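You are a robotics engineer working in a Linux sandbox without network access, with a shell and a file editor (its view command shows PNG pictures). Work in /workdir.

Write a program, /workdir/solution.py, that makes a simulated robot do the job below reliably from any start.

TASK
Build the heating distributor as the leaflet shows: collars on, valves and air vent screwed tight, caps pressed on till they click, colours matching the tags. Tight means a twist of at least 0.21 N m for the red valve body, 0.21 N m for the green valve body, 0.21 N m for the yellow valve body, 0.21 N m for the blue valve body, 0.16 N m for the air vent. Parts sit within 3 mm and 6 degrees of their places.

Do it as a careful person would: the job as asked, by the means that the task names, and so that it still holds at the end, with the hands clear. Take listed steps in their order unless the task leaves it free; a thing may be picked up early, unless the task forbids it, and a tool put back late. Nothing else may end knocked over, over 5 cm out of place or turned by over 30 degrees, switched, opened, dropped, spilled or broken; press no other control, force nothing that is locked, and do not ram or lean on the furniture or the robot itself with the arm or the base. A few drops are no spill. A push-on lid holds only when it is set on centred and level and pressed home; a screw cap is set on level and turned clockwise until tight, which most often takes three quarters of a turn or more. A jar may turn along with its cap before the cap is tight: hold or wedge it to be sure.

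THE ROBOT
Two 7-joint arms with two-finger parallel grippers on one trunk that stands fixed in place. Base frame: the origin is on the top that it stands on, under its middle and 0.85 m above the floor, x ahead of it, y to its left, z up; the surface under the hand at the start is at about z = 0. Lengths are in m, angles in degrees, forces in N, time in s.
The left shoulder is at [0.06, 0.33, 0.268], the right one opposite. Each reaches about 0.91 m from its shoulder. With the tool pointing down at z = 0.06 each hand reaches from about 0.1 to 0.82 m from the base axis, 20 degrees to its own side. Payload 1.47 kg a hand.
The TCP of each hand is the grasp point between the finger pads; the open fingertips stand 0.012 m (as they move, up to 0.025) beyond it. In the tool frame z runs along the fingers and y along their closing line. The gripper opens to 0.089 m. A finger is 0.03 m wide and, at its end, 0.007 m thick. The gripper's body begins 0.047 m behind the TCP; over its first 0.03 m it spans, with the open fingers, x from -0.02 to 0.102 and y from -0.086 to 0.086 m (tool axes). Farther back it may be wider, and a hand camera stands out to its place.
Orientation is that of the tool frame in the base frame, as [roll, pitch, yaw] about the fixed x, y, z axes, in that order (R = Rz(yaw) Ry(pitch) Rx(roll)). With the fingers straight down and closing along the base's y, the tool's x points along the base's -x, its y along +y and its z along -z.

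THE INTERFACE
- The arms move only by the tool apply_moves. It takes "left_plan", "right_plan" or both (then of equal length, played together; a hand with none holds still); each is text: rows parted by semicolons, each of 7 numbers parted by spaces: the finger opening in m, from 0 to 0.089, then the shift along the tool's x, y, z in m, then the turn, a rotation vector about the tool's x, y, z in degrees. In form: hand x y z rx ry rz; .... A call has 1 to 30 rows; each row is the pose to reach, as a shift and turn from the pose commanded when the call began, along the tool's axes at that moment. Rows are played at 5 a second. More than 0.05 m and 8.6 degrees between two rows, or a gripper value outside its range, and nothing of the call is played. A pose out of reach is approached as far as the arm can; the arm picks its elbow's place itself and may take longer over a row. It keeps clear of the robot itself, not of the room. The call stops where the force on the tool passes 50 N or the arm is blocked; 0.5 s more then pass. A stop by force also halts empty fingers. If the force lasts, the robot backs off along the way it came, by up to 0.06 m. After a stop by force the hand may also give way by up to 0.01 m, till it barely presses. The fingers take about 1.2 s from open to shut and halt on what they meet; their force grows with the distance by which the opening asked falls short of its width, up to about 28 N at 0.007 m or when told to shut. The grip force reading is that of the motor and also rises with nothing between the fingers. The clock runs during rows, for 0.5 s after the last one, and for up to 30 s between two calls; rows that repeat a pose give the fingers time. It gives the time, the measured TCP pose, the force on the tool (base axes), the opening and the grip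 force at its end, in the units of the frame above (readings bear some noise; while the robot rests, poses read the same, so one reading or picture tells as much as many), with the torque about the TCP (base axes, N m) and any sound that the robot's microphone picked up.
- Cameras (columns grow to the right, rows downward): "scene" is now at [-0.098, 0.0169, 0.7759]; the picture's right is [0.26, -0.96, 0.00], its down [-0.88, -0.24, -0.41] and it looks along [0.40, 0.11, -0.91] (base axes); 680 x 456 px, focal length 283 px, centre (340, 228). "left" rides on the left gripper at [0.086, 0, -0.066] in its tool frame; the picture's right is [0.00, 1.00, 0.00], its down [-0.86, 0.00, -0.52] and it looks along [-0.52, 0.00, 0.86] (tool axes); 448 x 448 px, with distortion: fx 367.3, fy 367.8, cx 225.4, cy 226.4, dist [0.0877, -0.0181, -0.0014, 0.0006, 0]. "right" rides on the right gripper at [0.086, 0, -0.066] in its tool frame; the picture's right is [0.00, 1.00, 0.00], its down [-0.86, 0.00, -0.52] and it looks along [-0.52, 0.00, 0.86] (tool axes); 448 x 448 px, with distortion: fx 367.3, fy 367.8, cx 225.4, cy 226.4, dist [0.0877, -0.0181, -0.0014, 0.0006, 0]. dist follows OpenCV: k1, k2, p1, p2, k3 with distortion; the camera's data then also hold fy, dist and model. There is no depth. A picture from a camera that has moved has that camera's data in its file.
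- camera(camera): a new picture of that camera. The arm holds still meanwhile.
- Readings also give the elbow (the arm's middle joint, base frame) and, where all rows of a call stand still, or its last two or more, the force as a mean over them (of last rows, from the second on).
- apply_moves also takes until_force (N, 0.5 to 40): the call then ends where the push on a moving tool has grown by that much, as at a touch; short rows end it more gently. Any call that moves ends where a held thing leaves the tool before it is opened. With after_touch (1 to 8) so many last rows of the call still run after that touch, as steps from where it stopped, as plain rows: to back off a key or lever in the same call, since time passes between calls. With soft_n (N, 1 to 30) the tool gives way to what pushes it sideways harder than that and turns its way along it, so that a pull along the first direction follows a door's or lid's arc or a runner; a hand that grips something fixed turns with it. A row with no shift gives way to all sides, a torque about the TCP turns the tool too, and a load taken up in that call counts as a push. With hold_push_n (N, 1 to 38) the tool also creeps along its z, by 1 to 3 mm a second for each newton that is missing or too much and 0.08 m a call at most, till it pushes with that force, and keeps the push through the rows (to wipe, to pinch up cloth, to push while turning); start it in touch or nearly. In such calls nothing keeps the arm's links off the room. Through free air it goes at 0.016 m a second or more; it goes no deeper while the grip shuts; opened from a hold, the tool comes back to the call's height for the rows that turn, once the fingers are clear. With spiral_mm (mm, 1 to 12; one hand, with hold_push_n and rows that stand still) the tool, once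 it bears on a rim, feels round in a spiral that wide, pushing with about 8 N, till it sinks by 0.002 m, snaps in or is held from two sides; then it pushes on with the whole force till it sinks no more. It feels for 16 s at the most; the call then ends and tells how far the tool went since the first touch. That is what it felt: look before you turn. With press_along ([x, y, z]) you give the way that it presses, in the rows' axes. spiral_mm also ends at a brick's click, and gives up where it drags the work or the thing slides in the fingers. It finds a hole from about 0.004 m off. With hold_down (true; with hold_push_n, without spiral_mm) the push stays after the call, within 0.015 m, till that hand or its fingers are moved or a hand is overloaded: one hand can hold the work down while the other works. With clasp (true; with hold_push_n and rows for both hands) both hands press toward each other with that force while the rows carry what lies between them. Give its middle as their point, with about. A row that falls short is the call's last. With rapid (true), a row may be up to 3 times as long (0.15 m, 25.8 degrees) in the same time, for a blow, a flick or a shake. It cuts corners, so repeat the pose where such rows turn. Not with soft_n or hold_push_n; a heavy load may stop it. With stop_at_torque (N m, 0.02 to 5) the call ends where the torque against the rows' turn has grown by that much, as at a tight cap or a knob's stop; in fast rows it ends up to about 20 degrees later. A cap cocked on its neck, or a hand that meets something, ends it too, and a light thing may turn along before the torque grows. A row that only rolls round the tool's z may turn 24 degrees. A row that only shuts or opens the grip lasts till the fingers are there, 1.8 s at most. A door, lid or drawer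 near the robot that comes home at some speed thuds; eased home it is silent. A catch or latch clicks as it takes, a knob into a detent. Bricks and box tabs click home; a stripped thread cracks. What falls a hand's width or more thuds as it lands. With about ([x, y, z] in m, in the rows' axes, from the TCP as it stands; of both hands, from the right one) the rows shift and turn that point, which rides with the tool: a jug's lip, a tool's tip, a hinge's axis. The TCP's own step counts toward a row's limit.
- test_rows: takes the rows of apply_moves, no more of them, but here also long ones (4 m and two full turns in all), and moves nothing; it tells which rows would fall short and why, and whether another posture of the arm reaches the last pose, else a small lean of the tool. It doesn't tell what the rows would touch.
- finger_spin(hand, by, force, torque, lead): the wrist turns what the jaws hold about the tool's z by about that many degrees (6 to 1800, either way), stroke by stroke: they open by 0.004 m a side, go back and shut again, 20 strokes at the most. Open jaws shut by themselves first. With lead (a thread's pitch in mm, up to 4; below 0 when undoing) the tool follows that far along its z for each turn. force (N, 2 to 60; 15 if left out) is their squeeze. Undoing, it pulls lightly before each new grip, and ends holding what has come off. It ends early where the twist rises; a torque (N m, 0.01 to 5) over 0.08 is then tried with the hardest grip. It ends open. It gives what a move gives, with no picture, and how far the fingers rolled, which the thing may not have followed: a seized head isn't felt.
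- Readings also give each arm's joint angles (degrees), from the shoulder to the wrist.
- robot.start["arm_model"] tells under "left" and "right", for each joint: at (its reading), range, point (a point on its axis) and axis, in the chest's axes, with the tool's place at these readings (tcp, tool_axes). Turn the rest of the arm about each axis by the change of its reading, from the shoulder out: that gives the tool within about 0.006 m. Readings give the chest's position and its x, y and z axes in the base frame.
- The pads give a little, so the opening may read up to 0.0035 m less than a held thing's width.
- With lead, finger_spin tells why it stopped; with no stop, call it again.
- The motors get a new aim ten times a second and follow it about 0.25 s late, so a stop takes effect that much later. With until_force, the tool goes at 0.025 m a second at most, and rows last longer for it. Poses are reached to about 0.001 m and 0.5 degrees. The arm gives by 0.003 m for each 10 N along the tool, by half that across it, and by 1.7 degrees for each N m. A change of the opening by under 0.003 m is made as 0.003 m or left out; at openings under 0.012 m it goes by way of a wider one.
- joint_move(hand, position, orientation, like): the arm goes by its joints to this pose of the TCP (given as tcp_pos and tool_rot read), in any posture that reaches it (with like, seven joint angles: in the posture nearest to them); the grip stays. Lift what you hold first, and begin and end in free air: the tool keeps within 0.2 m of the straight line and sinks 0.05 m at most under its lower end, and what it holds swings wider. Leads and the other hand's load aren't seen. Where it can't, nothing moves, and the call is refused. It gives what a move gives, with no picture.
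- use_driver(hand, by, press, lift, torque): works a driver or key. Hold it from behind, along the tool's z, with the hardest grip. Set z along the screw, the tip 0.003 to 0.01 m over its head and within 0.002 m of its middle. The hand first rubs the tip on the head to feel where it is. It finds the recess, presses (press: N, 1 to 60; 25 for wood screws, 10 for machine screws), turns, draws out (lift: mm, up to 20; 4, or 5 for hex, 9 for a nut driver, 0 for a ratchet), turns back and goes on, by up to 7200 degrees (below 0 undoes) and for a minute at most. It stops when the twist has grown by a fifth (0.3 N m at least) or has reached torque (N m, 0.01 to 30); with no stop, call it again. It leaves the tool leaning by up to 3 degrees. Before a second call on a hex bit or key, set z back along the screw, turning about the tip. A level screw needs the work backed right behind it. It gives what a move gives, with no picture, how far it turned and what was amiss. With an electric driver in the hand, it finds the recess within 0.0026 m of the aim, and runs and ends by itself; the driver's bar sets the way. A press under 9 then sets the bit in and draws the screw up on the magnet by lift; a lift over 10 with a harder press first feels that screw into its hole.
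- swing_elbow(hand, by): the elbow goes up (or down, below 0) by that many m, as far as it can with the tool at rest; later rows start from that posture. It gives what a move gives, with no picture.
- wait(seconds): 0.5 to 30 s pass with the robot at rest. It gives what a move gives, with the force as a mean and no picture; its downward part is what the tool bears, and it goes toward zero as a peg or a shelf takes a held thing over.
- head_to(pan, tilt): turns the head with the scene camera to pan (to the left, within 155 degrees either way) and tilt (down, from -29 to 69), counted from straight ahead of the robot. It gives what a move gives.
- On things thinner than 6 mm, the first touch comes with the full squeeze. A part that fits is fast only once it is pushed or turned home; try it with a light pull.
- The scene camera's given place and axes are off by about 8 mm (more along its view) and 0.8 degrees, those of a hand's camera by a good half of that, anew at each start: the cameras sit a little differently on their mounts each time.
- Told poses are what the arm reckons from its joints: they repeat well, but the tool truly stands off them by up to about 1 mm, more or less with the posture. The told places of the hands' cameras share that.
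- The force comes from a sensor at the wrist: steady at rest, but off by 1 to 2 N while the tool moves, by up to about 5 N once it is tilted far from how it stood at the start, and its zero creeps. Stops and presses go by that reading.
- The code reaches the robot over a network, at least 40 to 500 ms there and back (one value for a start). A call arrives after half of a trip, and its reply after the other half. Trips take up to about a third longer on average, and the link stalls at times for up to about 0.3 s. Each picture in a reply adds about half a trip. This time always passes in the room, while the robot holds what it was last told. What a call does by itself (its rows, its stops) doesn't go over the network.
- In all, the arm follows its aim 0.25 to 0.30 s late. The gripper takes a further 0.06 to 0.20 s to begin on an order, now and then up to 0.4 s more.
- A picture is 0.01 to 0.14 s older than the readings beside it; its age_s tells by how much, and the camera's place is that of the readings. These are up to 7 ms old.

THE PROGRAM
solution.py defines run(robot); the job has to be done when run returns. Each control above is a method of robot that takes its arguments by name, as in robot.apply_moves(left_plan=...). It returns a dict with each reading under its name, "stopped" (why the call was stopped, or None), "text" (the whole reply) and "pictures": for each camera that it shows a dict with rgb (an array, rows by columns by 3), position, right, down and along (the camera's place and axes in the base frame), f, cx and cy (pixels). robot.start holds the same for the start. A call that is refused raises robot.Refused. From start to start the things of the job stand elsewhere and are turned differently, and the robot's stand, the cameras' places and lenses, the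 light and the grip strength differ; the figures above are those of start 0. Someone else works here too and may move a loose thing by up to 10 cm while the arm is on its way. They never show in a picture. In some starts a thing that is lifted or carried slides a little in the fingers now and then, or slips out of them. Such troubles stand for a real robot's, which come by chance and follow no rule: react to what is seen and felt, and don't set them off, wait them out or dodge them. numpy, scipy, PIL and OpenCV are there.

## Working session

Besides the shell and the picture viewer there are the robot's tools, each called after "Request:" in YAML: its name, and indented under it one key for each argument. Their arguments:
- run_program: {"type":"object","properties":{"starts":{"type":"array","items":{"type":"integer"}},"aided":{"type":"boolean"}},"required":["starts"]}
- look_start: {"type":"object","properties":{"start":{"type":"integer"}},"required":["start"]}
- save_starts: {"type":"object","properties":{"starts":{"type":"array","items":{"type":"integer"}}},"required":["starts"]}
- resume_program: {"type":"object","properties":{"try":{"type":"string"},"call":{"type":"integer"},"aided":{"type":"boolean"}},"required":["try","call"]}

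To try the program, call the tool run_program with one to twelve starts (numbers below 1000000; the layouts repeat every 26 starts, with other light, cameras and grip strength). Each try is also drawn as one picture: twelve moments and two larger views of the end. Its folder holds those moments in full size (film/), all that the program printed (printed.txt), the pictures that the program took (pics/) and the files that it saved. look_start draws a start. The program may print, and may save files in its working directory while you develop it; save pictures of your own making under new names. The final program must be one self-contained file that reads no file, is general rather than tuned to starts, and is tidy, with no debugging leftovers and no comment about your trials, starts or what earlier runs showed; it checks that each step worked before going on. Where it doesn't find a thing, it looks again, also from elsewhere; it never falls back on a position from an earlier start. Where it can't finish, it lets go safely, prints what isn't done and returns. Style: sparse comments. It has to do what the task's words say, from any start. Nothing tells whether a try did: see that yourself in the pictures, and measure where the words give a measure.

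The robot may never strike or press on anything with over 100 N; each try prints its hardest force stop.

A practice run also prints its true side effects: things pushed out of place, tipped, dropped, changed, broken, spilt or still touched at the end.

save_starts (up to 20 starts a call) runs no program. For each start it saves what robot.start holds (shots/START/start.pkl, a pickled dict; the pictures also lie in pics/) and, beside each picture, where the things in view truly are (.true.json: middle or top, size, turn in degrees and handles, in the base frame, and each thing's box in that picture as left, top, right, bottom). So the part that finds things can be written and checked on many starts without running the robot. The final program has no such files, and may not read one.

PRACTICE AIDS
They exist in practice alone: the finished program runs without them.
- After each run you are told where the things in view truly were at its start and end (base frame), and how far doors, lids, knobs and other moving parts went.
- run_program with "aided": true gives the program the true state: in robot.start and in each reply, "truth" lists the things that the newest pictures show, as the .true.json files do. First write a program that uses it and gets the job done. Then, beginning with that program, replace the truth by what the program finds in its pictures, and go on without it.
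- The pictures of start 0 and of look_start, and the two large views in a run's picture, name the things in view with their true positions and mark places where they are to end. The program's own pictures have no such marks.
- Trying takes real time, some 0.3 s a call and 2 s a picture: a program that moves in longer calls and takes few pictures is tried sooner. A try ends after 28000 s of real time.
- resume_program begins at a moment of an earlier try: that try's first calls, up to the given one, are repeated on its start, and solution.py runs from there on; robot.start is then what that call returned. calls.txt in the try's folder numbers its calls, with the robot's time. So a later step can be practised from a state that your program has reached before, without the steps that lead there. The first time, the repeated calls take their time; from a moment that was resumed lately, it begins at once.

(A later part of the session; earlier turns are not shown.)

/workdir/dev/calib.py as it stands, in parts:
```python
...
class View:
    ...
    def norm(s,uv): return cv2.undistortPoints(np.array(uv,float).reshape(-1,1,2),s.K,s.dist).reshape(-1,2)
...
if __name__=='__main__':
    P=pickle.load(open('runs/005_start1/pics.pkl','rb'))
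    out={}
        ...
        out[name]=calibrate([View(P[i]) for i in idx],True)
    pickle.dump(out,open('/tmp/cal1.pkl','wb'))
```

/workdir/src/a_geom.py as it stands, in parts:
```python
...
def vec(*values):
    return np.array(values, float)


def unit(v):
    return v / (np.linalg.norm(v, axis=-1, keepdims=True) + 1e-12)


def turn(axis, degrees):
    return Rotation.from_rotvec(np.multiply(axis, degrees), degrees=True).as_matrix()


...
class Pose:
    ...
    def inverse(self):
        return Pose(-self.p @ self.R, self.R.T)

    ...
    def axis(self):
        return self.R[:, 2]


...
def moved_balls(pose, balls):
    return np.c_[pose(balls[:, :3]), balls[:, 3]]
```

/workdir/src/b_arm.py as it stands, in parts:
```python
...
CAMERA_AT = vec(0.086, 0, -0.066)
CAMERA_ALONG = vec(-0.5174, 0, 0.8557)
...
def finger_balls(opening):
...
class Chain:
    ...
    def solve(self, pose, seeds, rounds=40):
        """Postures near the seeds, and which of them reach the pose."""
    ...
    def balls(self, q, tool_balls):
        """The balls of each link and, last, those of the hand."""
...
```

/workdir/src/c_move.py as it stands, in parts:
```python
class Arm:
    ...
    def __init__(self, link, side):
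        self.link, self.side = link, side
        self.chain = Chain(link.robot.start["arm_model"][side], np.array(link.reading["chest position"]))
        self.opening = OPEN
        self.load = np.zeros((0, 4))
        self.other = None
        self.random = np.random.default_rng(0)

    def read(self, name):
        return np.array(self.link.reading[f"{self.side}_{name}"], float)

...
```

View /tmp/m.png

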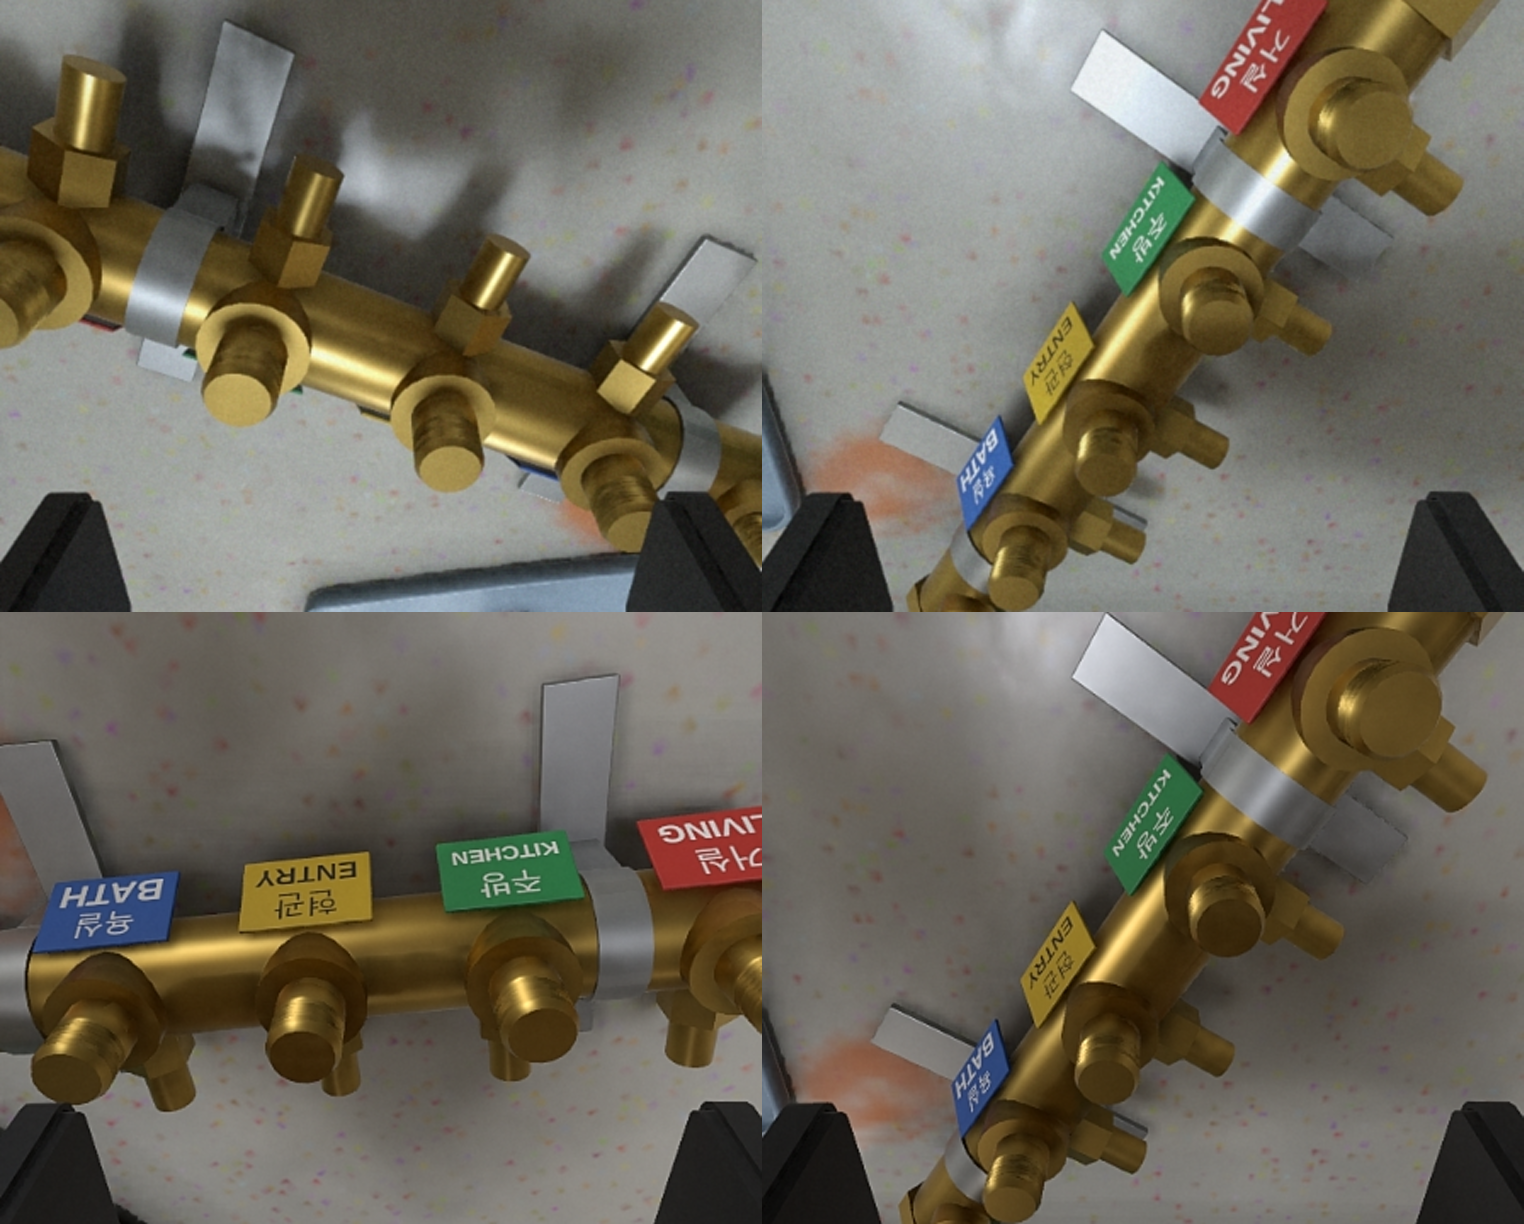

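```bash
cd /workdir; cat > src/d_shape.py <<'EOF'
# ---------------------------------------------------------------- shapes

COLOURS = ("red", "green", "yellow", "blue")
STUD_X = (-0.095, -0.037, 0.021, 0.079)
VENT_X = 0.131
TUBE_Z = 0.042


class Prism:
    """A convex piece between two rings of corners, with points along its edges."""

    def __init__(self, paint, lower, upper, smooth=False):
        self.paint, self.corners = paint, np.vstack([lower, upper])
        after = lambda ring: np.roll(ring, -1, 0)
        sides = unit(np.cross(after(lower) - lower, upper - lower))
        top = unit(np.cross(lower[1] - lower[0], lower[2] - lower[1]))
        self.normals = np.vstack([sides, top, -top])
        self.levels = (self.normals * np.vstack([lower, upper[0], lower[0]])).sum(1)
        lid = np.tile(top, (len(lower), 1))
        a, b = np.vstack([lower, upper, lower]), np.vstack([after(lower), after(upper), upper])
        faces = np.stack([np.vstack([sides] * 3), np.vstack([-lid, lid, np.roll(sides, 1, 0)])], 1)
        length = np.linalg.norm(b - a, axis=1)
        counts = np.ceil(length / max(0.0025, length.max() / 60)).astype(int)
        edge = np.repeat(np.arange(len(a)), counts)
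        share = np.concatenate([(np.arange(n) + 0.5) / n for n in counts])
        self.points = a[edge] + share[:, None] * (b - a)[edge]
        self.steps, self.faces = ((b - a) / counts[:, None])[edge], faces[edge]
        self.soft = smooth & (edge >= 2 * len(lower))

    def hides(self, points, eye):
        room = self.levels - 0.0003 - points @ self.normals.T
        rate = (eye - points) @ self.normals.T
        t = room / np.where(np.abs(rate) < 1e-9, 1e-9, rate)
        return np.where(rate <= -1e-9, t, 0).max(1).clip(0) < np.where(rate > -1e-9, t, 1).min(1)


def rod(paint, width, z0, z1, frame=Pose(), sides=0, top=None):
    """Round, or with flat sides this far apart, one of them facing y."""
    count = sides or 24
    angles = np.pi / 2 + (np.arange(count) + 0.5) * 2 * np.pi / count
    scale = 0.5 / np.cos(np.pi / count) ** (1 if sides else 0.67)
    rings = [frame(np.c_[w * scale * np.cos(angles), w * scale * np.sin(angles), np.full(count, z)])
             for w, z in ((width, z0), (top or width, z1))]
    return Prism(paint, *rings, smooth=not sides)


def slab(paint, low, high, frame=Pose()):
    ring = [(low[0], low[1]), (high[0], low[1]), (high[0], high[1]), (low[0], high[1])]
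    return Prism(paint, *(frame([(*xy, z) for xy in ring]) for z in (low[2], high[2])))


class Shape:
    """Prisms that make up one thing; the blank ones only hide what is behind them."""

    def __init__(self, prisms, blanks=()):
        self.prisms, self.blanks = prisms, list(blanks)
        self.points, self.steps, self.faces, self.soft = (
            np.concatenate([getattr(p, name) for p in prisms]) for name in ("points", "steps", "faces", "soft"))

    def outline(self, eye):
        """Points on the edges that show from the eye, and the stretch of edge each stands for."""
        front = np.einsum("nij,nj->ni", self.faces, eye - self.points) > 0
        shown = np.flatnonzero(front.any(1) & ~(self.soft & front.all(1)))
        for prism in self.prisms + self.blanks:
            shown = shown[~prism.hides(self.points[shown], eye)]
        return self.points[shown], self.steps[shown]


def bar_prisms(tags=COLOURS):
    along = Pose((0, 0, TUBE_Z), turn(Y, 90) @ turn(Z, D['hexturn']))
    prisms = [rod("brass", D['tube'], D['in1'], D['end0'], along), rod("brass", D['inhex'], D['in0'], D['in1'], along, 6),
              rod("brass", D['inw'], D['in00'], D['in0'], along), rod("brass", D['endhex'], D['end0'], D['end1'], along, 6)]
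    for x, colour in zip(D['x0'] + D['pitch'] * np.arange(4), tags):
        up = Pose((x, 0, 0))
        out = Pose((x, 0, D['nz']), turn(X, -90) @ turn(Z, D['nturn']))
        prisms += [rod("brass", D['boss'], TUBE_Z, D['bossz'], up), rod("brass", D['stud'], D['bossz'], D['studz'], up, top=D['studtop']),
                   rod("brass", D['nhex'], 0.012, D['n1'], out, 6), rod("brass", D['nw'], D['n1'], D['n2'], out),
                   slab(colour, (-D['tagw'], -D['tagh'], -0.001), (D['tagw'], D['tagh'], 0), Pose((x, D['tagy'], D['tagz']), turn(X, D['tagturn'])))]
    up = Pose((D['vx'], 0, 0))
    prisms += [rod("brass", D['vboss'], TUBE_Z, D['vbossz'], up), rod("brass", D['vstud'], D['vbossz'], D['vstudz'], up)]
    for x in (D['f0'], D['f1']):
        prisms += [rod("steel", D['band'], x - D['bandw'], x + D['bandw'], along),
                   slab("steel", (x - D['footw'], -D['footl'], 0), (x + D['footw'], D['footl'], D['footz']))]
    return prisms


D = dict(hexturn=0, tube=0.035, in1=-0.124, in0=-0.143, in00=-0.155, inhex=0.038, inw=0.028, end0=0.146, end1=0.155, endhex=0.036,
         x0=-0.095, pitch=0.058, nz=0.042, nturn=0, boss=0.030, bossz=0.066, stud=0.0175, studtop=0.0165, studz=0.088, nhex=0.02, n1=0.031, nw=0.013, n2=0.049,
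         tagw=0.018, tagh=0.012, tagy=-0.021, tagz=0.047, tagturn=60, vx=0.131, vboss=0.022, vbossz=0.065, vstud=0.012, vstudz=0.080,
         f0=-0.067, f1=0.106, band=0.038, bandw=0.007, footw=0.011, footl=0.065, footz=0.003)
EOF
cat > src/e_see.py <<'EOF'
# ---------------------------------------------------------------- pictures


def nudge(x):
    """A pose from a shift and a rotation vector in degrees."""
    return Pose(x[:3], turn(x[3:6], 1))


class Mount:
    """What has been learnt of one camera: how it truly sits, and its white."""

    def __init__(self):
        self.fix, self.white, self.measured = Pose(), None, False


class View:
    def __init__(self, picture, mount):
        self.mount, self.rgb = mount, picture["rgb"]
        axes = np.array([picture[name] for name in ("right", "down", "along")]).T
        self.told = Pose(picture["position"], Rotation.from_matrix(axes).as_matrix())
        self.focal, self.centre = vec(picture["f"], picture.get("fy", picture["f"])), vec(picture["cx"], picture["cy"])
        self.dist = np.array(picture.get("dist", np.zeros(5)), float)
        self.free = np.zeros(self.rgb.shape[:2], np.uint8)
        self.free[3:-3, 3:-3] = 1
        image = cv2.GaussianBlur(self.rgb.astype(np.float32), (0, 0), 0.7)
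        image = image @ np.float32([[0.33, 1.2, 0.5], [0.34, -1.2, 0.5], [0.33, 0, -1]])
        gx, gy = (cv2.Sobel(image, -1, *order, scale=0.125) for order in ((1, 0), (0, 1)))
        xx, xy, yy = (cv2.GaussianBlur((a * b).sum(2), (0, 0), 0.6) for a, b in ((gx, gx), (gx, gy), (gy, gy)))
        level = cv2.GaussianBlur(xx + yy, (0, 0), 4) + 2 * np.median(xx + yy) + 0.5
        self.edges = np.dstack([xx - yy, 2 * xy]) / level[..., None]

    @property
    def pose(self):
        return self.told @ self.mount.fix

    def pixels(self, local):
        """Where points given in the camera's frame show."""
        xy = (local[..., :2] / np.maximum(local[..., 2:], 0.01)).clip(-1.2, 1.2)
        x, y, (k1, k2, p1, p2, k3) = xy[..., 0], xy[..., 1], self.dist
        r = x * x + y * y
        g = 1 + r * (k1 + r * (k2 + r * k3))
        bent = np.stack([x * g + 2 * p1 * x * y + p2 * (r + 2 * x * x), y * g + 2 * p2 * x * y + p1 * (r + 2 * y * y)], -1)
        return bent * self.focal + self.centre

    def project(self, points):
        return self.pixels(self.pose.inverse(points))

    def block(self, balls):
        """Marks what lies behind these balls as unseen."""
        local = self.pose.inverse(balls[:, :3])
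        for uv, depth, radius in zip(self.pixels(local), local[:, 2], balls[:, 3]):
            if depth > 0.03 and np.abs(uv - self.centre).max() < 400:
                cv2.circle(self.free, tuple(map(int, uv)), int(1.15 * self.focal[0] * radius / depth + 5), 0, -1)

    def shows(self, uv):
        return sample(self.free, uv, cv2.INTER_NEAREST) > 0


def sample(image, uv, method=cv2.INTER_LINEAR):
    grid = np.float32(uv if uv.ndim == 3 else uv[:, None])
    values = cv2.remap(image, grid, None, method)
    return values if uv.ndim == 3 else values[:, 0]


def edge_profiles(view, shape, local, offsets):
    """The shape's visible edge points and, across each, how much the picture looks like such an edge."""
    points, steps = shape.outline(local.inverse.p)
    uv = view.pixels(local(points))
    tangent = view.pixels(local(points + steps)) - uv
    length = np.linalg.norm(tangent, axis=1)
    keep = view.shows(uv) & (length > 0.3) if len(uv) else []
    if np.sum(keep) < 8:
        return None
    points, uv, normal = points[keep], uv[keep], unit(tangent[keep])[:, ::-1] * (1, -1)
    across = uv[:, None] + offsets[:, None] * normal[:, None]
    double = np.c_[normal[:, 0] ** 2 - normal[:, 1] ** 2, 2 * normal[:, 0] * normal[:, 1]]
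    response = np.einsum("nkj,nj->nk", sample(view.edges, across), double).clip(0) * view.shows(across)
    return points, uv, normal, np.minimum(length[keep], 6) / 6, response


def fit(shape, views, place, spread, blurs, start=None):
    """Lays the shape's edges on those of the views; place(x) is its pose in each camera's frame."""
    spread = np.array(spread, float)
    x = np.zeros(len(spread)) if start is None else np.array(start, float)
    for blur in blurs:
        offsets = np.linspace(-1, 1, 29) * (3 * blur + 1)
        poses, probes = place(x), [place(x + 0.01 * d) for d in np.diag(spread)]
        slopes, weights, responses = [], [], []
        for i, view in enumerate(views):
            found = edge_profiles(view, shape, poses[i], offsets)
            if found:
                points, uv, normal, weight, response = found
                slopes.append(np.stack([((view.pixels(p[i](points)) - uv) * normal).sum(1) * 100 for p in probes], 1))
                weights.append(weight)
                responses.append(response ** 2)
        if not slopes:
            break
        J, weight, response = map(np.concatenate, (slopes, weights, responses))
        step = np.zeros(len(x))
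        for _ in range(6):
            window = np.exp(-0.5 * ((offsets - (J @ step)[:, None]) / blur) ** 2) + 1e-9
            mass = (window * response).sum(1) + 1e-9
            trust = weight * mass / (mass + 0.7 * window.sum(1)) / (blur ** 2 + 1) * 0.3
            aim = (window * response) @ offsets / mass
            step = np.linalg.solve(J.T @ (J * trust[:, None]) + np.eye(len(x)), J.T @ (trust * aim) - x / spread)
        x = x + step * spread
    return x


def agreement(shape, view, pose):
    """The share of the shape's visible edges that the picture bears out."""
    found = edge_profiles(view, shape, view.pose.inverse @ pose, vec(-0.6, 0, 0.6))
    return np.average(np.minimum(found[4].max(1) / 1.5, 1), weights=found[3]) if found else 0.0
EOF
cat > dev/lib.py <<'EOF'
import pickle,glob,sys,time,os
PARTS=[f for f in sorted(glob.glob('/workdir/src/*.py'))]
for _f in PARTS: exec(compile(open(_f).read(),_f,'exec'))
def load(run):
    P=pickle.load(open(f'/workdir/runs/{run}/pics.pkl','rb')); M={c:Mount() for c in ('left','right','scene')}; V=[]
    for p in P:
        v=View(p,M[p['cam']]); v.tag,v.cam,v.truth=p['tag'],p['cam'],p.get('truth') or []
        if p['cam']!='scene':
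            tool=Pose(*p['tool']) if 'tool' in p else v.told@Pose(CAMERA_AT,np.array([[0,1,0],[-0.8557,0,-0.5174],CAMERA_ALONG]).T).inverse
            v.tool=tool; v.block(moved_balls(tool,finger_balls(p.get('opening',0.089))))
        V.append(v)
    return V,M
def truths(V):
    T={}
    for v in V:
        for t in v.truth: T[(t['name'],tuple(t['centre']))]=t
    return list(T.values())
def true_bar(V):
    t=[t for t in truths(V) if 'distributor' in t['name']][0]; return Pose(vec(*t['centre'])*vec(1,1,0),turn(Z,t['yaw']))
def overlay(view,items,sc=2,base=None):
    im=cv2.resize(view.rgb if base is None else base,None,fx=sc,fy=sc,interpolation=cv2.INTER_CUBIC).copy()
    for shape,pose in items:
        loc=view.pose.inverse@pose; pts,st=shape.outline(loc.inverse.p)
        if not len(pts): continue
        uv=view.pixels(loc(pts)); ok=view.shows(uv)
        for u in uv[ok]: cv2.circle(im,tuple(np.round(((u+0.5)*sc-0.5)*16).astype(int).tolist()),12,(255,0,255),-1,cv2.LINE_AA,4)
    return im
def sheet(ims,cols,out='/tmp/m.png',sc=1):
    H=max(i.shape[0] for i in ims);W=max(i.shape[1] for i in ims); rows=(len(ims)+cols-1)//cols
    M=np.zeros((rows*H,cols*W,3),np.uint8)
    for k,i in enumerate(ims): M[k//cols*H:k//cols*H+i.shape[0],k%cols*W:k%cols*W+i.shape[1]]=i if i.ndim==3 else i[...,None]
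    if sc!=1: M=cv2.resize(M,None,fx=sc,fy=sc,interpolation=cv2.INTER_AREA)
    cv2.imwrite(out,M[...,::-1])
RUNS=['010_start0','010_start13']+[f'011_start{s}' for s in (2,3,5,7,9,11,16,20)]
EOF
cat > dev/t_bar.py <<'EOF'
exec(open('/workdir/dev/lib.py').read())
V,M=load('011_start7'); bar=true_bar(V); S=Shape(bar_prisms()); print(len(S.points))
ims=[]
for cam in ('left','right'):
    vs=[v for v in V if v.tag=='bar' and v.cam==cam]
    t=time.time()
    place=lambda x:[(v.told@nudge(x[3:])).inverse@Pose(bar.p+(x[0],x[1],0),turn(Z,x[2])@bar.R) for v in vs]
    x=fit(S,vs,place,[.005,.005,2,.005,.005,.005,.6,.6,.6],(8,6,4,3,2,1.5,1,1))
    M[cam].fix=nudge(x[3:]); b=Pose(bar.p+(x[0],x[1],0),turn(Z,x[2])@bar.R)
    print(cam,np.round(x*[1e3,1e3,1,1e3,1e3,1e3,1,1,1],2),time.time()-t,[round(agreement(S,v,b),2) for v in vs])
    ims+=[overlay(vs[i],[(S,b)],1.7)[:620] for i in ((0,2) if cam=='left' else (3,4))]
sheet(ims,2)
EOF
python dev/t_bar.py
```

```text
7760
left [ 0.74 -1.03  1.01  0.31  1.01  0.67  0.57  0.25 -0.61] 0.8718276023864746 [np.float64(0.65), np.float64(0.64), np.float64(0.59), np.float64(0.6), np.float64(0.5), np.float64(0.62)]
right [ 0.86 -1.1  -0.29 -0.86  0.13 11.42 -0.32  0.25  0.91] 0.8393824100494385 [np.float64(0.65), np.float64(0.64), np.float64(0.53), np.float64(0.52), np.float64(0.48), np.float64(0.63)]
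```

View /tmp/m.png

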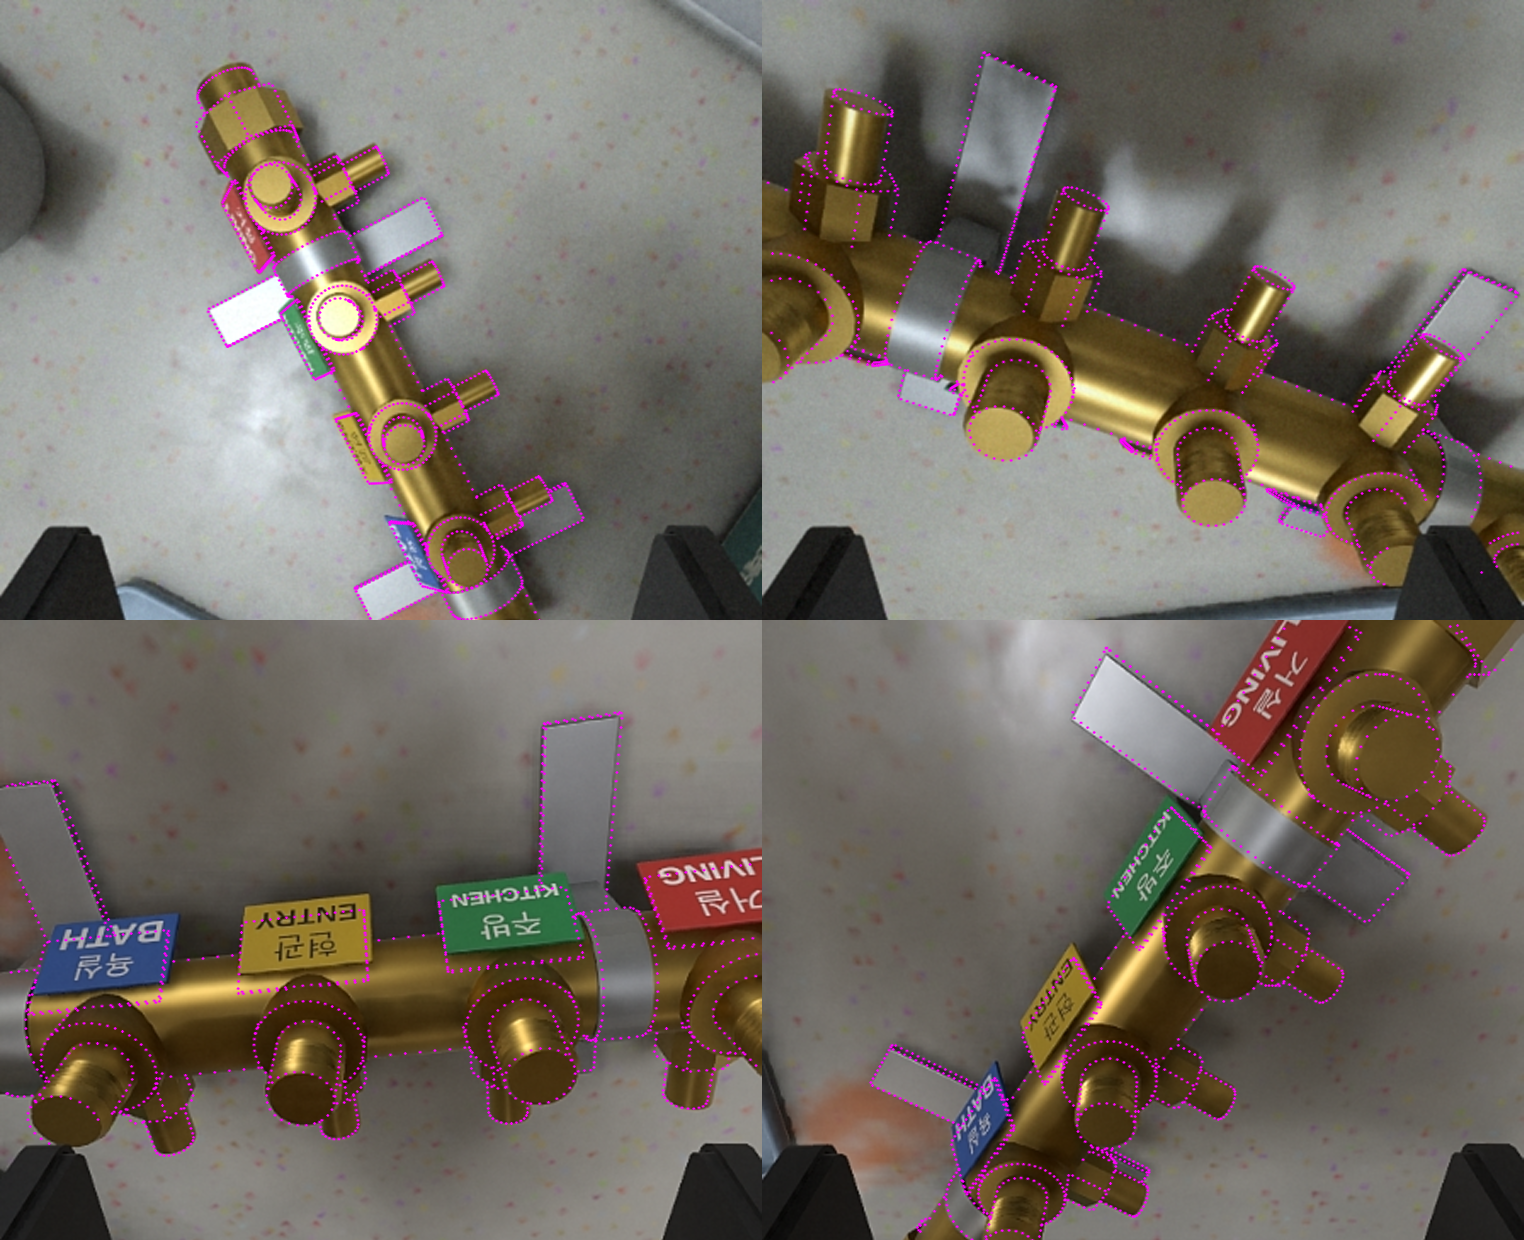

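```bash
cd /workdir; cat > dev/t_dims.py <<'EOF'
exec(open('/workdir/dev/lib.py').read())
cv2.setNumThreads(1)
D.update(tagz=0.041,tagy=-0.023,nhex=0.018,in00=-0.157)
G=[]
for r in ('011_start7','011_start3','010_start0','011_start9','011_start16'):
    V,M=load(r); bar=true_bar(V)
    for cam in ('left','right'):
        vs=[v for v in V if v.tag=='bar' and v.cam==cam]
        if len(vs)>4: G.append(dict(vs=vs,bar=bar,m=M[cam],x=None,name=r+cam))
def calib():
    S=Shape(bar_prisms())
    for g in G:
        vs,bar=g['vs'],g['bar']
        place=lambda x:[(v.told@nudge(x[3:])).inverse@Pose(bar.p+(x[0],x[1],0),turn(Z,x[2])@bar.R) for v in vs]
        x=g['x']=fit(S,vs,place,[.005,.005,2,.005,.005,.005,.6,.6,.6],(8,6,4,3,2,1.5,1,1) if g['x'] is None else (2,1.5,1,1),g['x'])
        g['m'].fix=nudge(x[3:]); b=Pose(bar.p+(x[0],x[1],0),turn(Z,x[2])@bar.R); g['b']=[]
        for v in vs:
            y=fit(S,[v],lambda y:[v.pose.inverse@b@nudge(y)],[.0007,.0007,.0007,.1,.1,.1],(1.5,1,1)); g['b'].append(b@nudge(y))
def total(which):
    P=bar_prisms(); S=Shape([P[i] for i in which],[p for i,p in enumerate(P) if i not in which]); s=0;w=0
    for g in G:
        for v,b in list(zip(g['vs'],g['b'])):
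            f=edge_profiles(v,S,v.pose.inverse@b,vec(-0.5,0,0.5))
            if f: s+=(np.minimum(f[4],5).mean(1)*f[3]).sum(); w+=f[3].sum()
    return s/max(w,1)
for rnd in range(3):
    calib()
    for k in D:
        if k in('x0','pitch'): continue
        P0=bar_prisms(); d0=D[k]; ang='turn' in k; D[k]=d0+(1 if ang else 1e-3)
        which=[i for i,(a,b) in enumerate(zip(P0,bar_prisms())) if np.abs(a.corners-b.corners).max()>1e-9]
        steps=(vec(-30,-15,0,15) if k in('hexturn','nturn') else vec(-10,-6,-3,0,3,6,10)) if ang else vec(-3,-2,-1,0,1,2,3)*1e-3
        if rnd: steps=(steps[1:-1]/(2*rnd)) if k not in('hexturn','nturn') else vec(0)
        sc=[]
        for s in steps:
            D[k]=d0+s; sc.append(total(which) if not(k=='footz' and D[k]<=0) else 0)
        D[k]=round(d0+steps[np.argmax(sc)],5)
    print(rnd,{k:round(float(v)*(1 if 'turn' in k else 1e3),2) for k,v in D.items()},flush=True)
calib()
for g in G: print(g['name'],np.round(g['x']*[1e3,1e3,1,1e3,1e3,1e3,1,1,1],2))
pickle.dump(D,open('/tmp/D.pkl','wb'))
EOF
time python dev/t_dims.py
```

```text
0 {'hexturn': -30.0, 'tube': 35.0, 'in1': -123.0, 'in0': -141.0, 'in00': -156.0, 'inhex': 39.0, 'inw': 28.0, 'end0': 146.0, 'end1': 155.0, 'endhex': 37.0, 'x0': -95.0, 'pitch': 58.0, 'nz': 42.0, 'nturn': -30.0, 'boss': 31.0, 'bossz': 66.0, 'stud': 18.5, 'studtop': 16.5, 'studz': 88.0, 'nhex': 19.0, 'n1': 30.0, 'nw': 13.0, 'n2': 49.0, 'tagw': 19.0, 'tagh': 12.0, 'tagy': -23.0, 'tagz': 41.0, 'tagturn': 63.0, 'vx': 131.0, 'vboss': 22.0, 'vbossz': 65.0, 'vstud': 11.0, 'vstudz': 80.0, 'f0': -66.0, 'f1': 106.0, 'band': 39.0, 'bandw': 7.0, 'footw': 10.0, 'footl': 65.0, 'footz': 3.0}
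1 {'hexturn': -30.0, 'tube': 35.5, 'in1': -122.5, 'in0': -140.5, 'in00': -155.5, 'inhex': 39.0, 'inw': 27.5, 'end0': 146.0, 'end1': 154.5, 'endhex': 37.0, 'x0': -95.0, 'pitch': 58.0, 'nz': 42.0, 'nturn': -30.0, 'boss': 31.0, 'bossz': 66.0, 'stud': 19.0, 'studtop': 16.0, 'studz': 88.0, 'nhex': 19.5, 'n1': 30.0, 'nw': 13.5, 'n2': 48.5, 'tagw': 19.0, 'tagh': 12.0, 'tagy': -23.5, 'tagz': 41.0, 'tagturn': 61.5, 'vx': 131.0, 'vboss': 22.0, 'vbossz': 65.0, 'vstud': 10.5, 'vstudz': 79.5, 'f0': -65.5, 'f1': 106.5, 'band': 38.5, 'bandw': 7.0, 'footw': 10.5, 'footl': 64.5, 'footz': 3.0}
2 {'hexturn': -30.0, 'tube': 35.25, 'in1': -122.25, 'in0': -140.0, 'in00': -155.25, 'inhex': 39.0, 'inw': 27.5, 'end0': 146.0, 'end1': 154.75, 'endhex': 37.0, 'x0': -95.0, 'pitch': 58.0, 'nz': 42.0, 'nturn': -30.0, 'boss': 31.0, 'bossz': 65.75, 'stud': 19.0, 'studtop': 16.25, 'studz': 87.75, 'nhex': 19.75, 'n1': 30.0, 'nw': 13.5, 'n2': 48.25, 'tagw': 18.75, 'tagh': 12.0, 'tagy': -23.5, 'tagz': 40.75, 'tagturn': 62.25, 'vx': 131.0, 'vboss': 22.0, 'vbossz': 65.25, 'vstud': 10.0, 'vstudz': 79.75, 'f0': -65.25, 'f1': 106.75, 'band': 38.5, 'bandw': 7.0, 'footw': 10.5, 'footl': 64.5, 'footz': 3.25}
011_start7left [ 0.34 -0.52  0.13  0.75 -0.38  2.04  0.24  0.17  0.17]
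011_start7right [ 3.600e-01 -6.500e-01 -1.000e-02 -7.400e-01 -4.400e-01  1.186e+01
 -4.400e-01  2.300e-01  4.500e-01]
011_start3left [ 0.13  0.44  0.14  2.02 -1.14 -4.34  0.27  0.6  -0.38]
011_start3right [-0.09  1.03 -0.58 -0.52 -1.03  2.61 -0.54  0.36  0.32]
010_start0left [ 0.54 -0.88 -0.27 -7.    0.48 14.41  0.2   0.15 -0.15]
010_start0right [ 0.2  -1.63  0.03  3.87  1.63 -5.3   0.1  -0.46  0.34]
011_start9left [ 0.93 -0.98  0.63 -0.33  0.59 10.72  0.12  0.33 -0.47]
011_start9right [ 0.5  -1.4  -0.    0.98 -4.41 11.01 -0.67 -0.27  0.22]
011_start16left [-0.53  0.07 -0.18 -1.71 -1.32 -1.14  0.19  0.05  0.21]
011_start16right [-0.18 -0.01 -0.13  6.82 -1.68  1.09  0.3  -0.17 -0.19]
real	2m5.089s
user	2m2.341s
sys	0m0.217s
```

```bash
cd /workdir; python - <<'EOF'
s=open('src/d_shape.py').read()
s=s[:s.index('def bar_prisms')]
s=s.replace('''    """Round, or with flat sides this far apart, one of them facing y."""
    count = sides or 24
    angles = np.pi / 2 + (np.arange(count) + 0.5) * 2 * np.pi / count''','''    """Round, or with flat sides this far apart, one of them facing x."""
    count = sides or 24
    angles = (np.arange(count) + 0.5) * 2 * np.pi / count''')
s+='''def tag_pose(x):
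    return Pose((x, -0.0235, 0.0408), turn(X, 62))


def bar_prisms(tags):
    along = Pose((0, 0, TUBE_Z), turn(Y, 90))
    prisms = [rod("brass", 0.0352, -0.122, 0.146, along), rod("brass", 0.039, -0.14, -0.122, along, 6),
              rod("brass", 0.0275, -0.155, -0.14, along), rod("brass", 0.037, 0.146, 0.155, along, 6)]
    for x, tag in zip(STUD_X, tags):
        up, out = Pose((x, 0, 0)), Pose((x, 0, TUBE_Z), turn(X, -90))
        prisms += [rod("brass", 0.031, TUBE_Z, BOSS_Z, up), rod("brass", 0.0182, BOSS_Z, STUD_Z, up, top=0.0166),
                   rod("brass", 0.0196, 0.012, 0.03, out, 6), rod("brass", 0.0134, 0.03, 0.0483, out),
                   slab(tag, (-0.0188, -0.012, -0.001), (0.0188, 0.012, 0), tag_pose(x))]
    up = Pose((VENT_X, 0, 0))
    prisms += [rod("brass", 0.022, TUBE_Z, 0.0653, up), rod("brass", 0.0105, 0.0653, VENT_STUD_Z, up)]
    for x in FEET_X:
        prisms += [rod("steel", 0.0385, x - 0.007, x + 0.007, along),
                   slab("steel", (x - 0.0105, -0.0645, 0), (x + 0.0105, 0.0645, 0.003))]
    return prisms
'''
s=s.replace('''VENT_X = 0.131
TUBE_Z = 0.042
''','''VENT_X = 0.131
FEET_X = (-0.0655, 0.1065)
TUBE_Z, BOSS_Z, STUD_Z, VENT_STUD_Z = 0.042, 0.066, 0.088, 0.08
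''')
open('src/d_shape.py','w').write(s)
EOF
sed -i 's/bar_prisms()/bar_prisms(COLOURS)/; s/011_start7/011_start9/; s/(0,2) if cam==.left. else (3,4)/(0,3) if cam=="left" else (1,4)/' dev/t_bar.py; python dev/t_bar.py
```

```text
7932
left [ 0.91 -0.92  0.62 -0.27  0.68 10.72  0.13  0.32 -0.46] 0.8753352165222168 [np.float64(0.83), np.float64(0.82), np.float64(0.83), np.float64(0.75), np.float64(0.75), np.float64(0.81)]
right [ 0.45 -1.32  0.11  0.95 -4.29 10.95 -0.65 -0.26  0.11] 0.9029660224914551 [np.float64(0.73), np.float64(0.76), np.float64(0.71), np.float64(0.72), np.float64(0.67), np.float64(0.79)]
```

View /tmp/m.png

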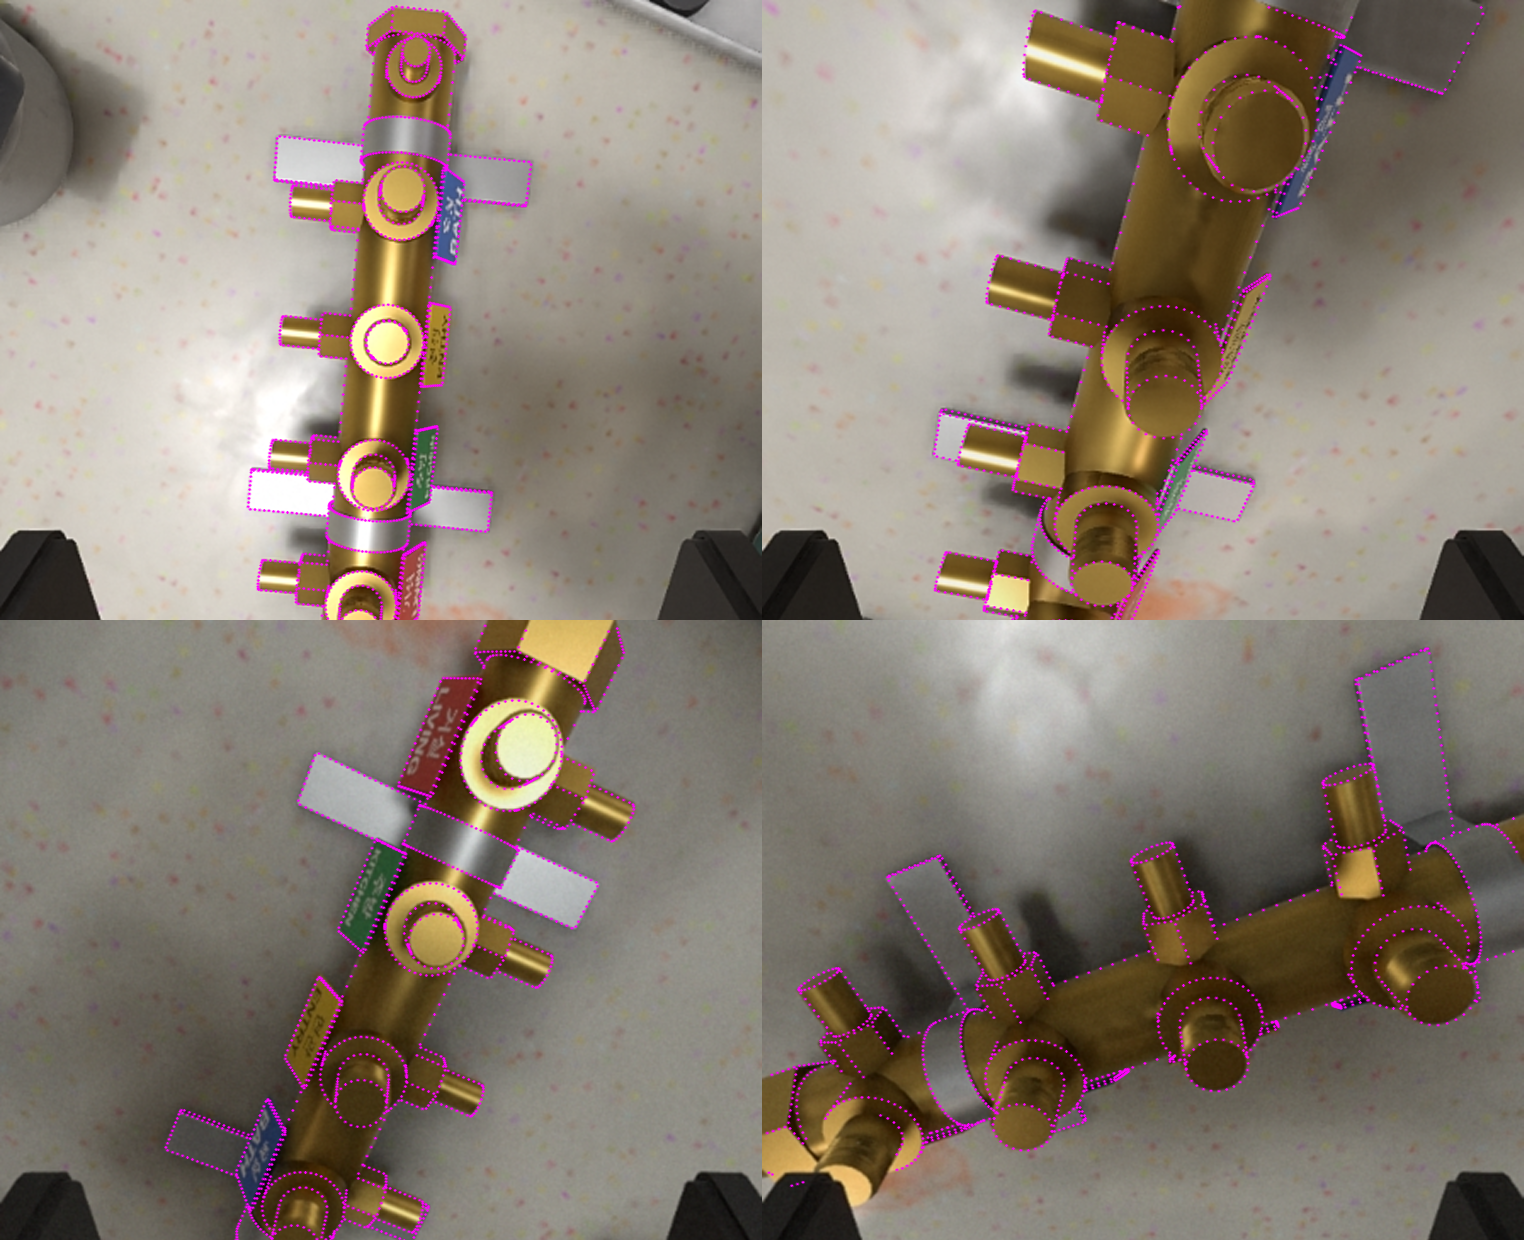

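```bash
cd /workdir; cat >> src/d_shape.py <<'EOF'


class Kind:
    """A sort of part. Its frame lies in the middle of its foot, with z along its axis."""

    def __init__(self, sort, colour, pieces, holes=()):
        self.sort, self.colour, self.pieces, self.holes = sort, colour, pieces, holes
        self.name = f"{colour} {sort}" if colour else sort
        self.height, self.width = pieces[-1][3], max(piece[1] for piece in pieces)
        self.shape = Shape(self.prisms(Pose()))

    def prisms(self, frame):
        return [rod(paint, width, z0, z1, frame, *more) for paint, width, z0, z1, *more in (*self.pieces, *self.holes)]


COLLAR = Kind("collar", None, [("black", 0.031, 0, 0.01)], [("hole", 0.0195, -0.0001, 0.0101)])
VENT = Kind("air vent", None, [("steel", 0.024, 0, 0.0165, 6), ("steel", 0.03, 0.0165, 0.05), ("black", 0.007, 0.05, 0.056)])
VALVES = {c: Kind("valve", c, [("brass", 0.028, 0, 0.017, 6), (c, 0.027, 0.017, 0.035), ("brass", 0.0115, 0.035, 0.047)])
          for c in COLOURS}
CAPS = {c: Kind("cap", c, [(c, 0.03, 0, 0.025, 12, 0.028)]) for c in COLOURS}
EOF
cat >> dev/lib.py <<'EOF'
def kind_of(name):
    if 'collar' in name: return COLLAR
    if 'air vent' in name: return VENT
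    if 'valve body' in name: return VALVES[name.split()[0]]
    if 'valve cap' in name: return CAPS[name.split()[0]]
def calib(V,M,sel=lambda v:v.tag=='bar'):
    bar=true_bar(V); S=Shape(bar_prisms(COLOURS))
    for cam in ('left','right'):
        vs=[v for v in V if sel(v) and v.cam==cam]
        if len(vs)<3: continue
        place=lambda x:[(v.told@nudge(x[3:])).inverse@Pose(bar.p+(x[0],x[1],0),turn(Z,x[2])@bar.R) for v in vs]
        x=fit(S,vs,place,[.005,.005,2,.004,.004,.008,.4,.4,.4],(8,6,4,3,2,1.5,1,1)); M[cam].fix=nudge(x[3:]); M[cam].measured=True
def crop(view,p,items,r=0.045,size=300):
    uv=view.project(p); k=view.focal[0]/view.pose.inverse(p)[2]; sc=size/(2*r*k)
    A=np.array([[sc,0,size/2-sc*uv[0]],[0,sc,size/2-sc*uv[1]]]); im=cv2.warpAffine(view.rgb,A,(size,size),flags=cv2.INTER_CUBIC)
    for shape,pose in items:
        loc=view.pose.inverse@pose; pts,st=shape.outline(loc.inverse.p)
        if len(pts):
            for u in view.pixels(loc(pts)): cv2.circle(im,tuple(np.round((A@np.r_[u,1])*16).astype(int).tolist()),12,(255,0,255),-1,cv2.LINE_AA,4)
    return im
EOF
cat > dev/t_parts.py <<'EOF'
exec(open('/workdir/dev/lib.py').read())
V,M=load('005_start1'); calib(V,M,lambda v:V.index(v)<19)
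x=pickle.load(open('/tmp/cal1.pkl','rb'))['right']; M['right'].fix=Pose(x[3:],turn(np.degrees(x[:3]),1)); print(M['left'].fix.p,M['right'].fix.p)
ims=[]
for t in truths(V):
    k=kind_of(t['name'])
    if not k: continue
    if k.sort=='cap' and k.colour in('green','blue'): continue
    if k is COLLAR and len(ims): continue
    c=vec(*t['centre']); lying=(t.get('tilt') or 0)>45
    vs=[v for v in V[19:31]+V[42:] if v.shows(v.project(c)[None])[0] and np.abs(v.project(c)-224).max()<180 and v.pose.inverse(c)[2]<0.36]
    vs.sort(key=lambda v:v.pose.inverse(c)[2])
    best=None
    for yaw in ([t['yaw']] if k is not VENT else range(0,360,15)):
      for roll in (0,15,30,45):
        R=turn(Z,yaw)@(turn(Y,90) if lying else np.eye(3))@turn(Z,roll)
        P=Pose(c,R); mid=Pose((0,0,-k.height/2))
        x=fit(k.shape,vs,lambda x:[v.pose.inverse@P@nudge(x)@mid for v in vs],[.002,.002,.002,4,4,10],(4,2,1.5,1,1))
        Q=P@nudge(x)@mid; s=np.mean([agreement(k.shape,v,Q) for v in vs])
        if best is None or s>best[0]: best=(s,Q,x,yaw,roll)
    s,Q,x,yaw,roll=best; print(k.name,t['centre'],t.get('tilt'),t.get('size'),len(vs),round(s,2),(Q((0,0,k.height/2))*1e3).round(1),Q.axis.round(2),'x.z',Q.R[2,0].round(2))
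    ims+=[crop(v,c,[(k.shape,Q)],0.036) for v in vs[:5:2]][:3]
    if k.sort!='valve' or k.colour=='red': ims+=[crop(v,c,[],0.036) for v in vs[:1]]
sheet(ims,5)
EOF
python dev/t_parts.py
```

```text
[0.00440452 0.00048998 0.00149726] [ 0.00073522  0.00047141 -0.00267755]
collar [0.235, 0.526, 0.009] 0 [0.031, 0.031, 0.01] 2 0.8 [234.9 527.1   8.4] [ 0.01 -0.02  1.  ] x.z -0.02
red valve [0.338, 0.393, 0.018] 92 [0.028, 0.032, 0.047] 7 0.81 [337.7 393.6  17.2] [0.36 0.93 0.  ] x.z -1.0
red cap [0.223, -0.263, 0.017] 0 [0.03, 0.03, 0.025] 7 0.82 [ 222.9 -262.1   17.2] [ 0.01 -0.04  1.  ] x.z 0.03
green valve [0.323, 0.499, 0.028] 0 [0.028, 0.032, 0.047] 7 0.88 [323.4 500.   26. ] [-0.01 -0.02  1.  ] x.z -0.0
yellow valve [0.32, 0.298, 0.028] 0 [0.028, 0.032, 0.047] 5 0.78 [320.6 298.6  25.8] [-0.    0.02  1.  ] x.z 0.01
yellow cap [0.287, -0.187, 0.017] 0 [0.03, 0.03, 0.025] 6 0.79 [ 287.7 -185.5   17.5] [0.04 0.   1.  ] x.z 0.02
blue valve [0.33, 0.447, 0.018] 92 [0.028, 0.032, 0.047] 7 0.81 [330.9 447.8  16.9] [-0.36  0.93 -0.01] x.z -1.0
air vent [0.231, -0.175, 0.019] 90 [0.03, 0.03, 0.056] 6 0.7 [ 231.5 -174.4   18.8] [-0.23  0.97 -0.  ] x.z -1.0
```

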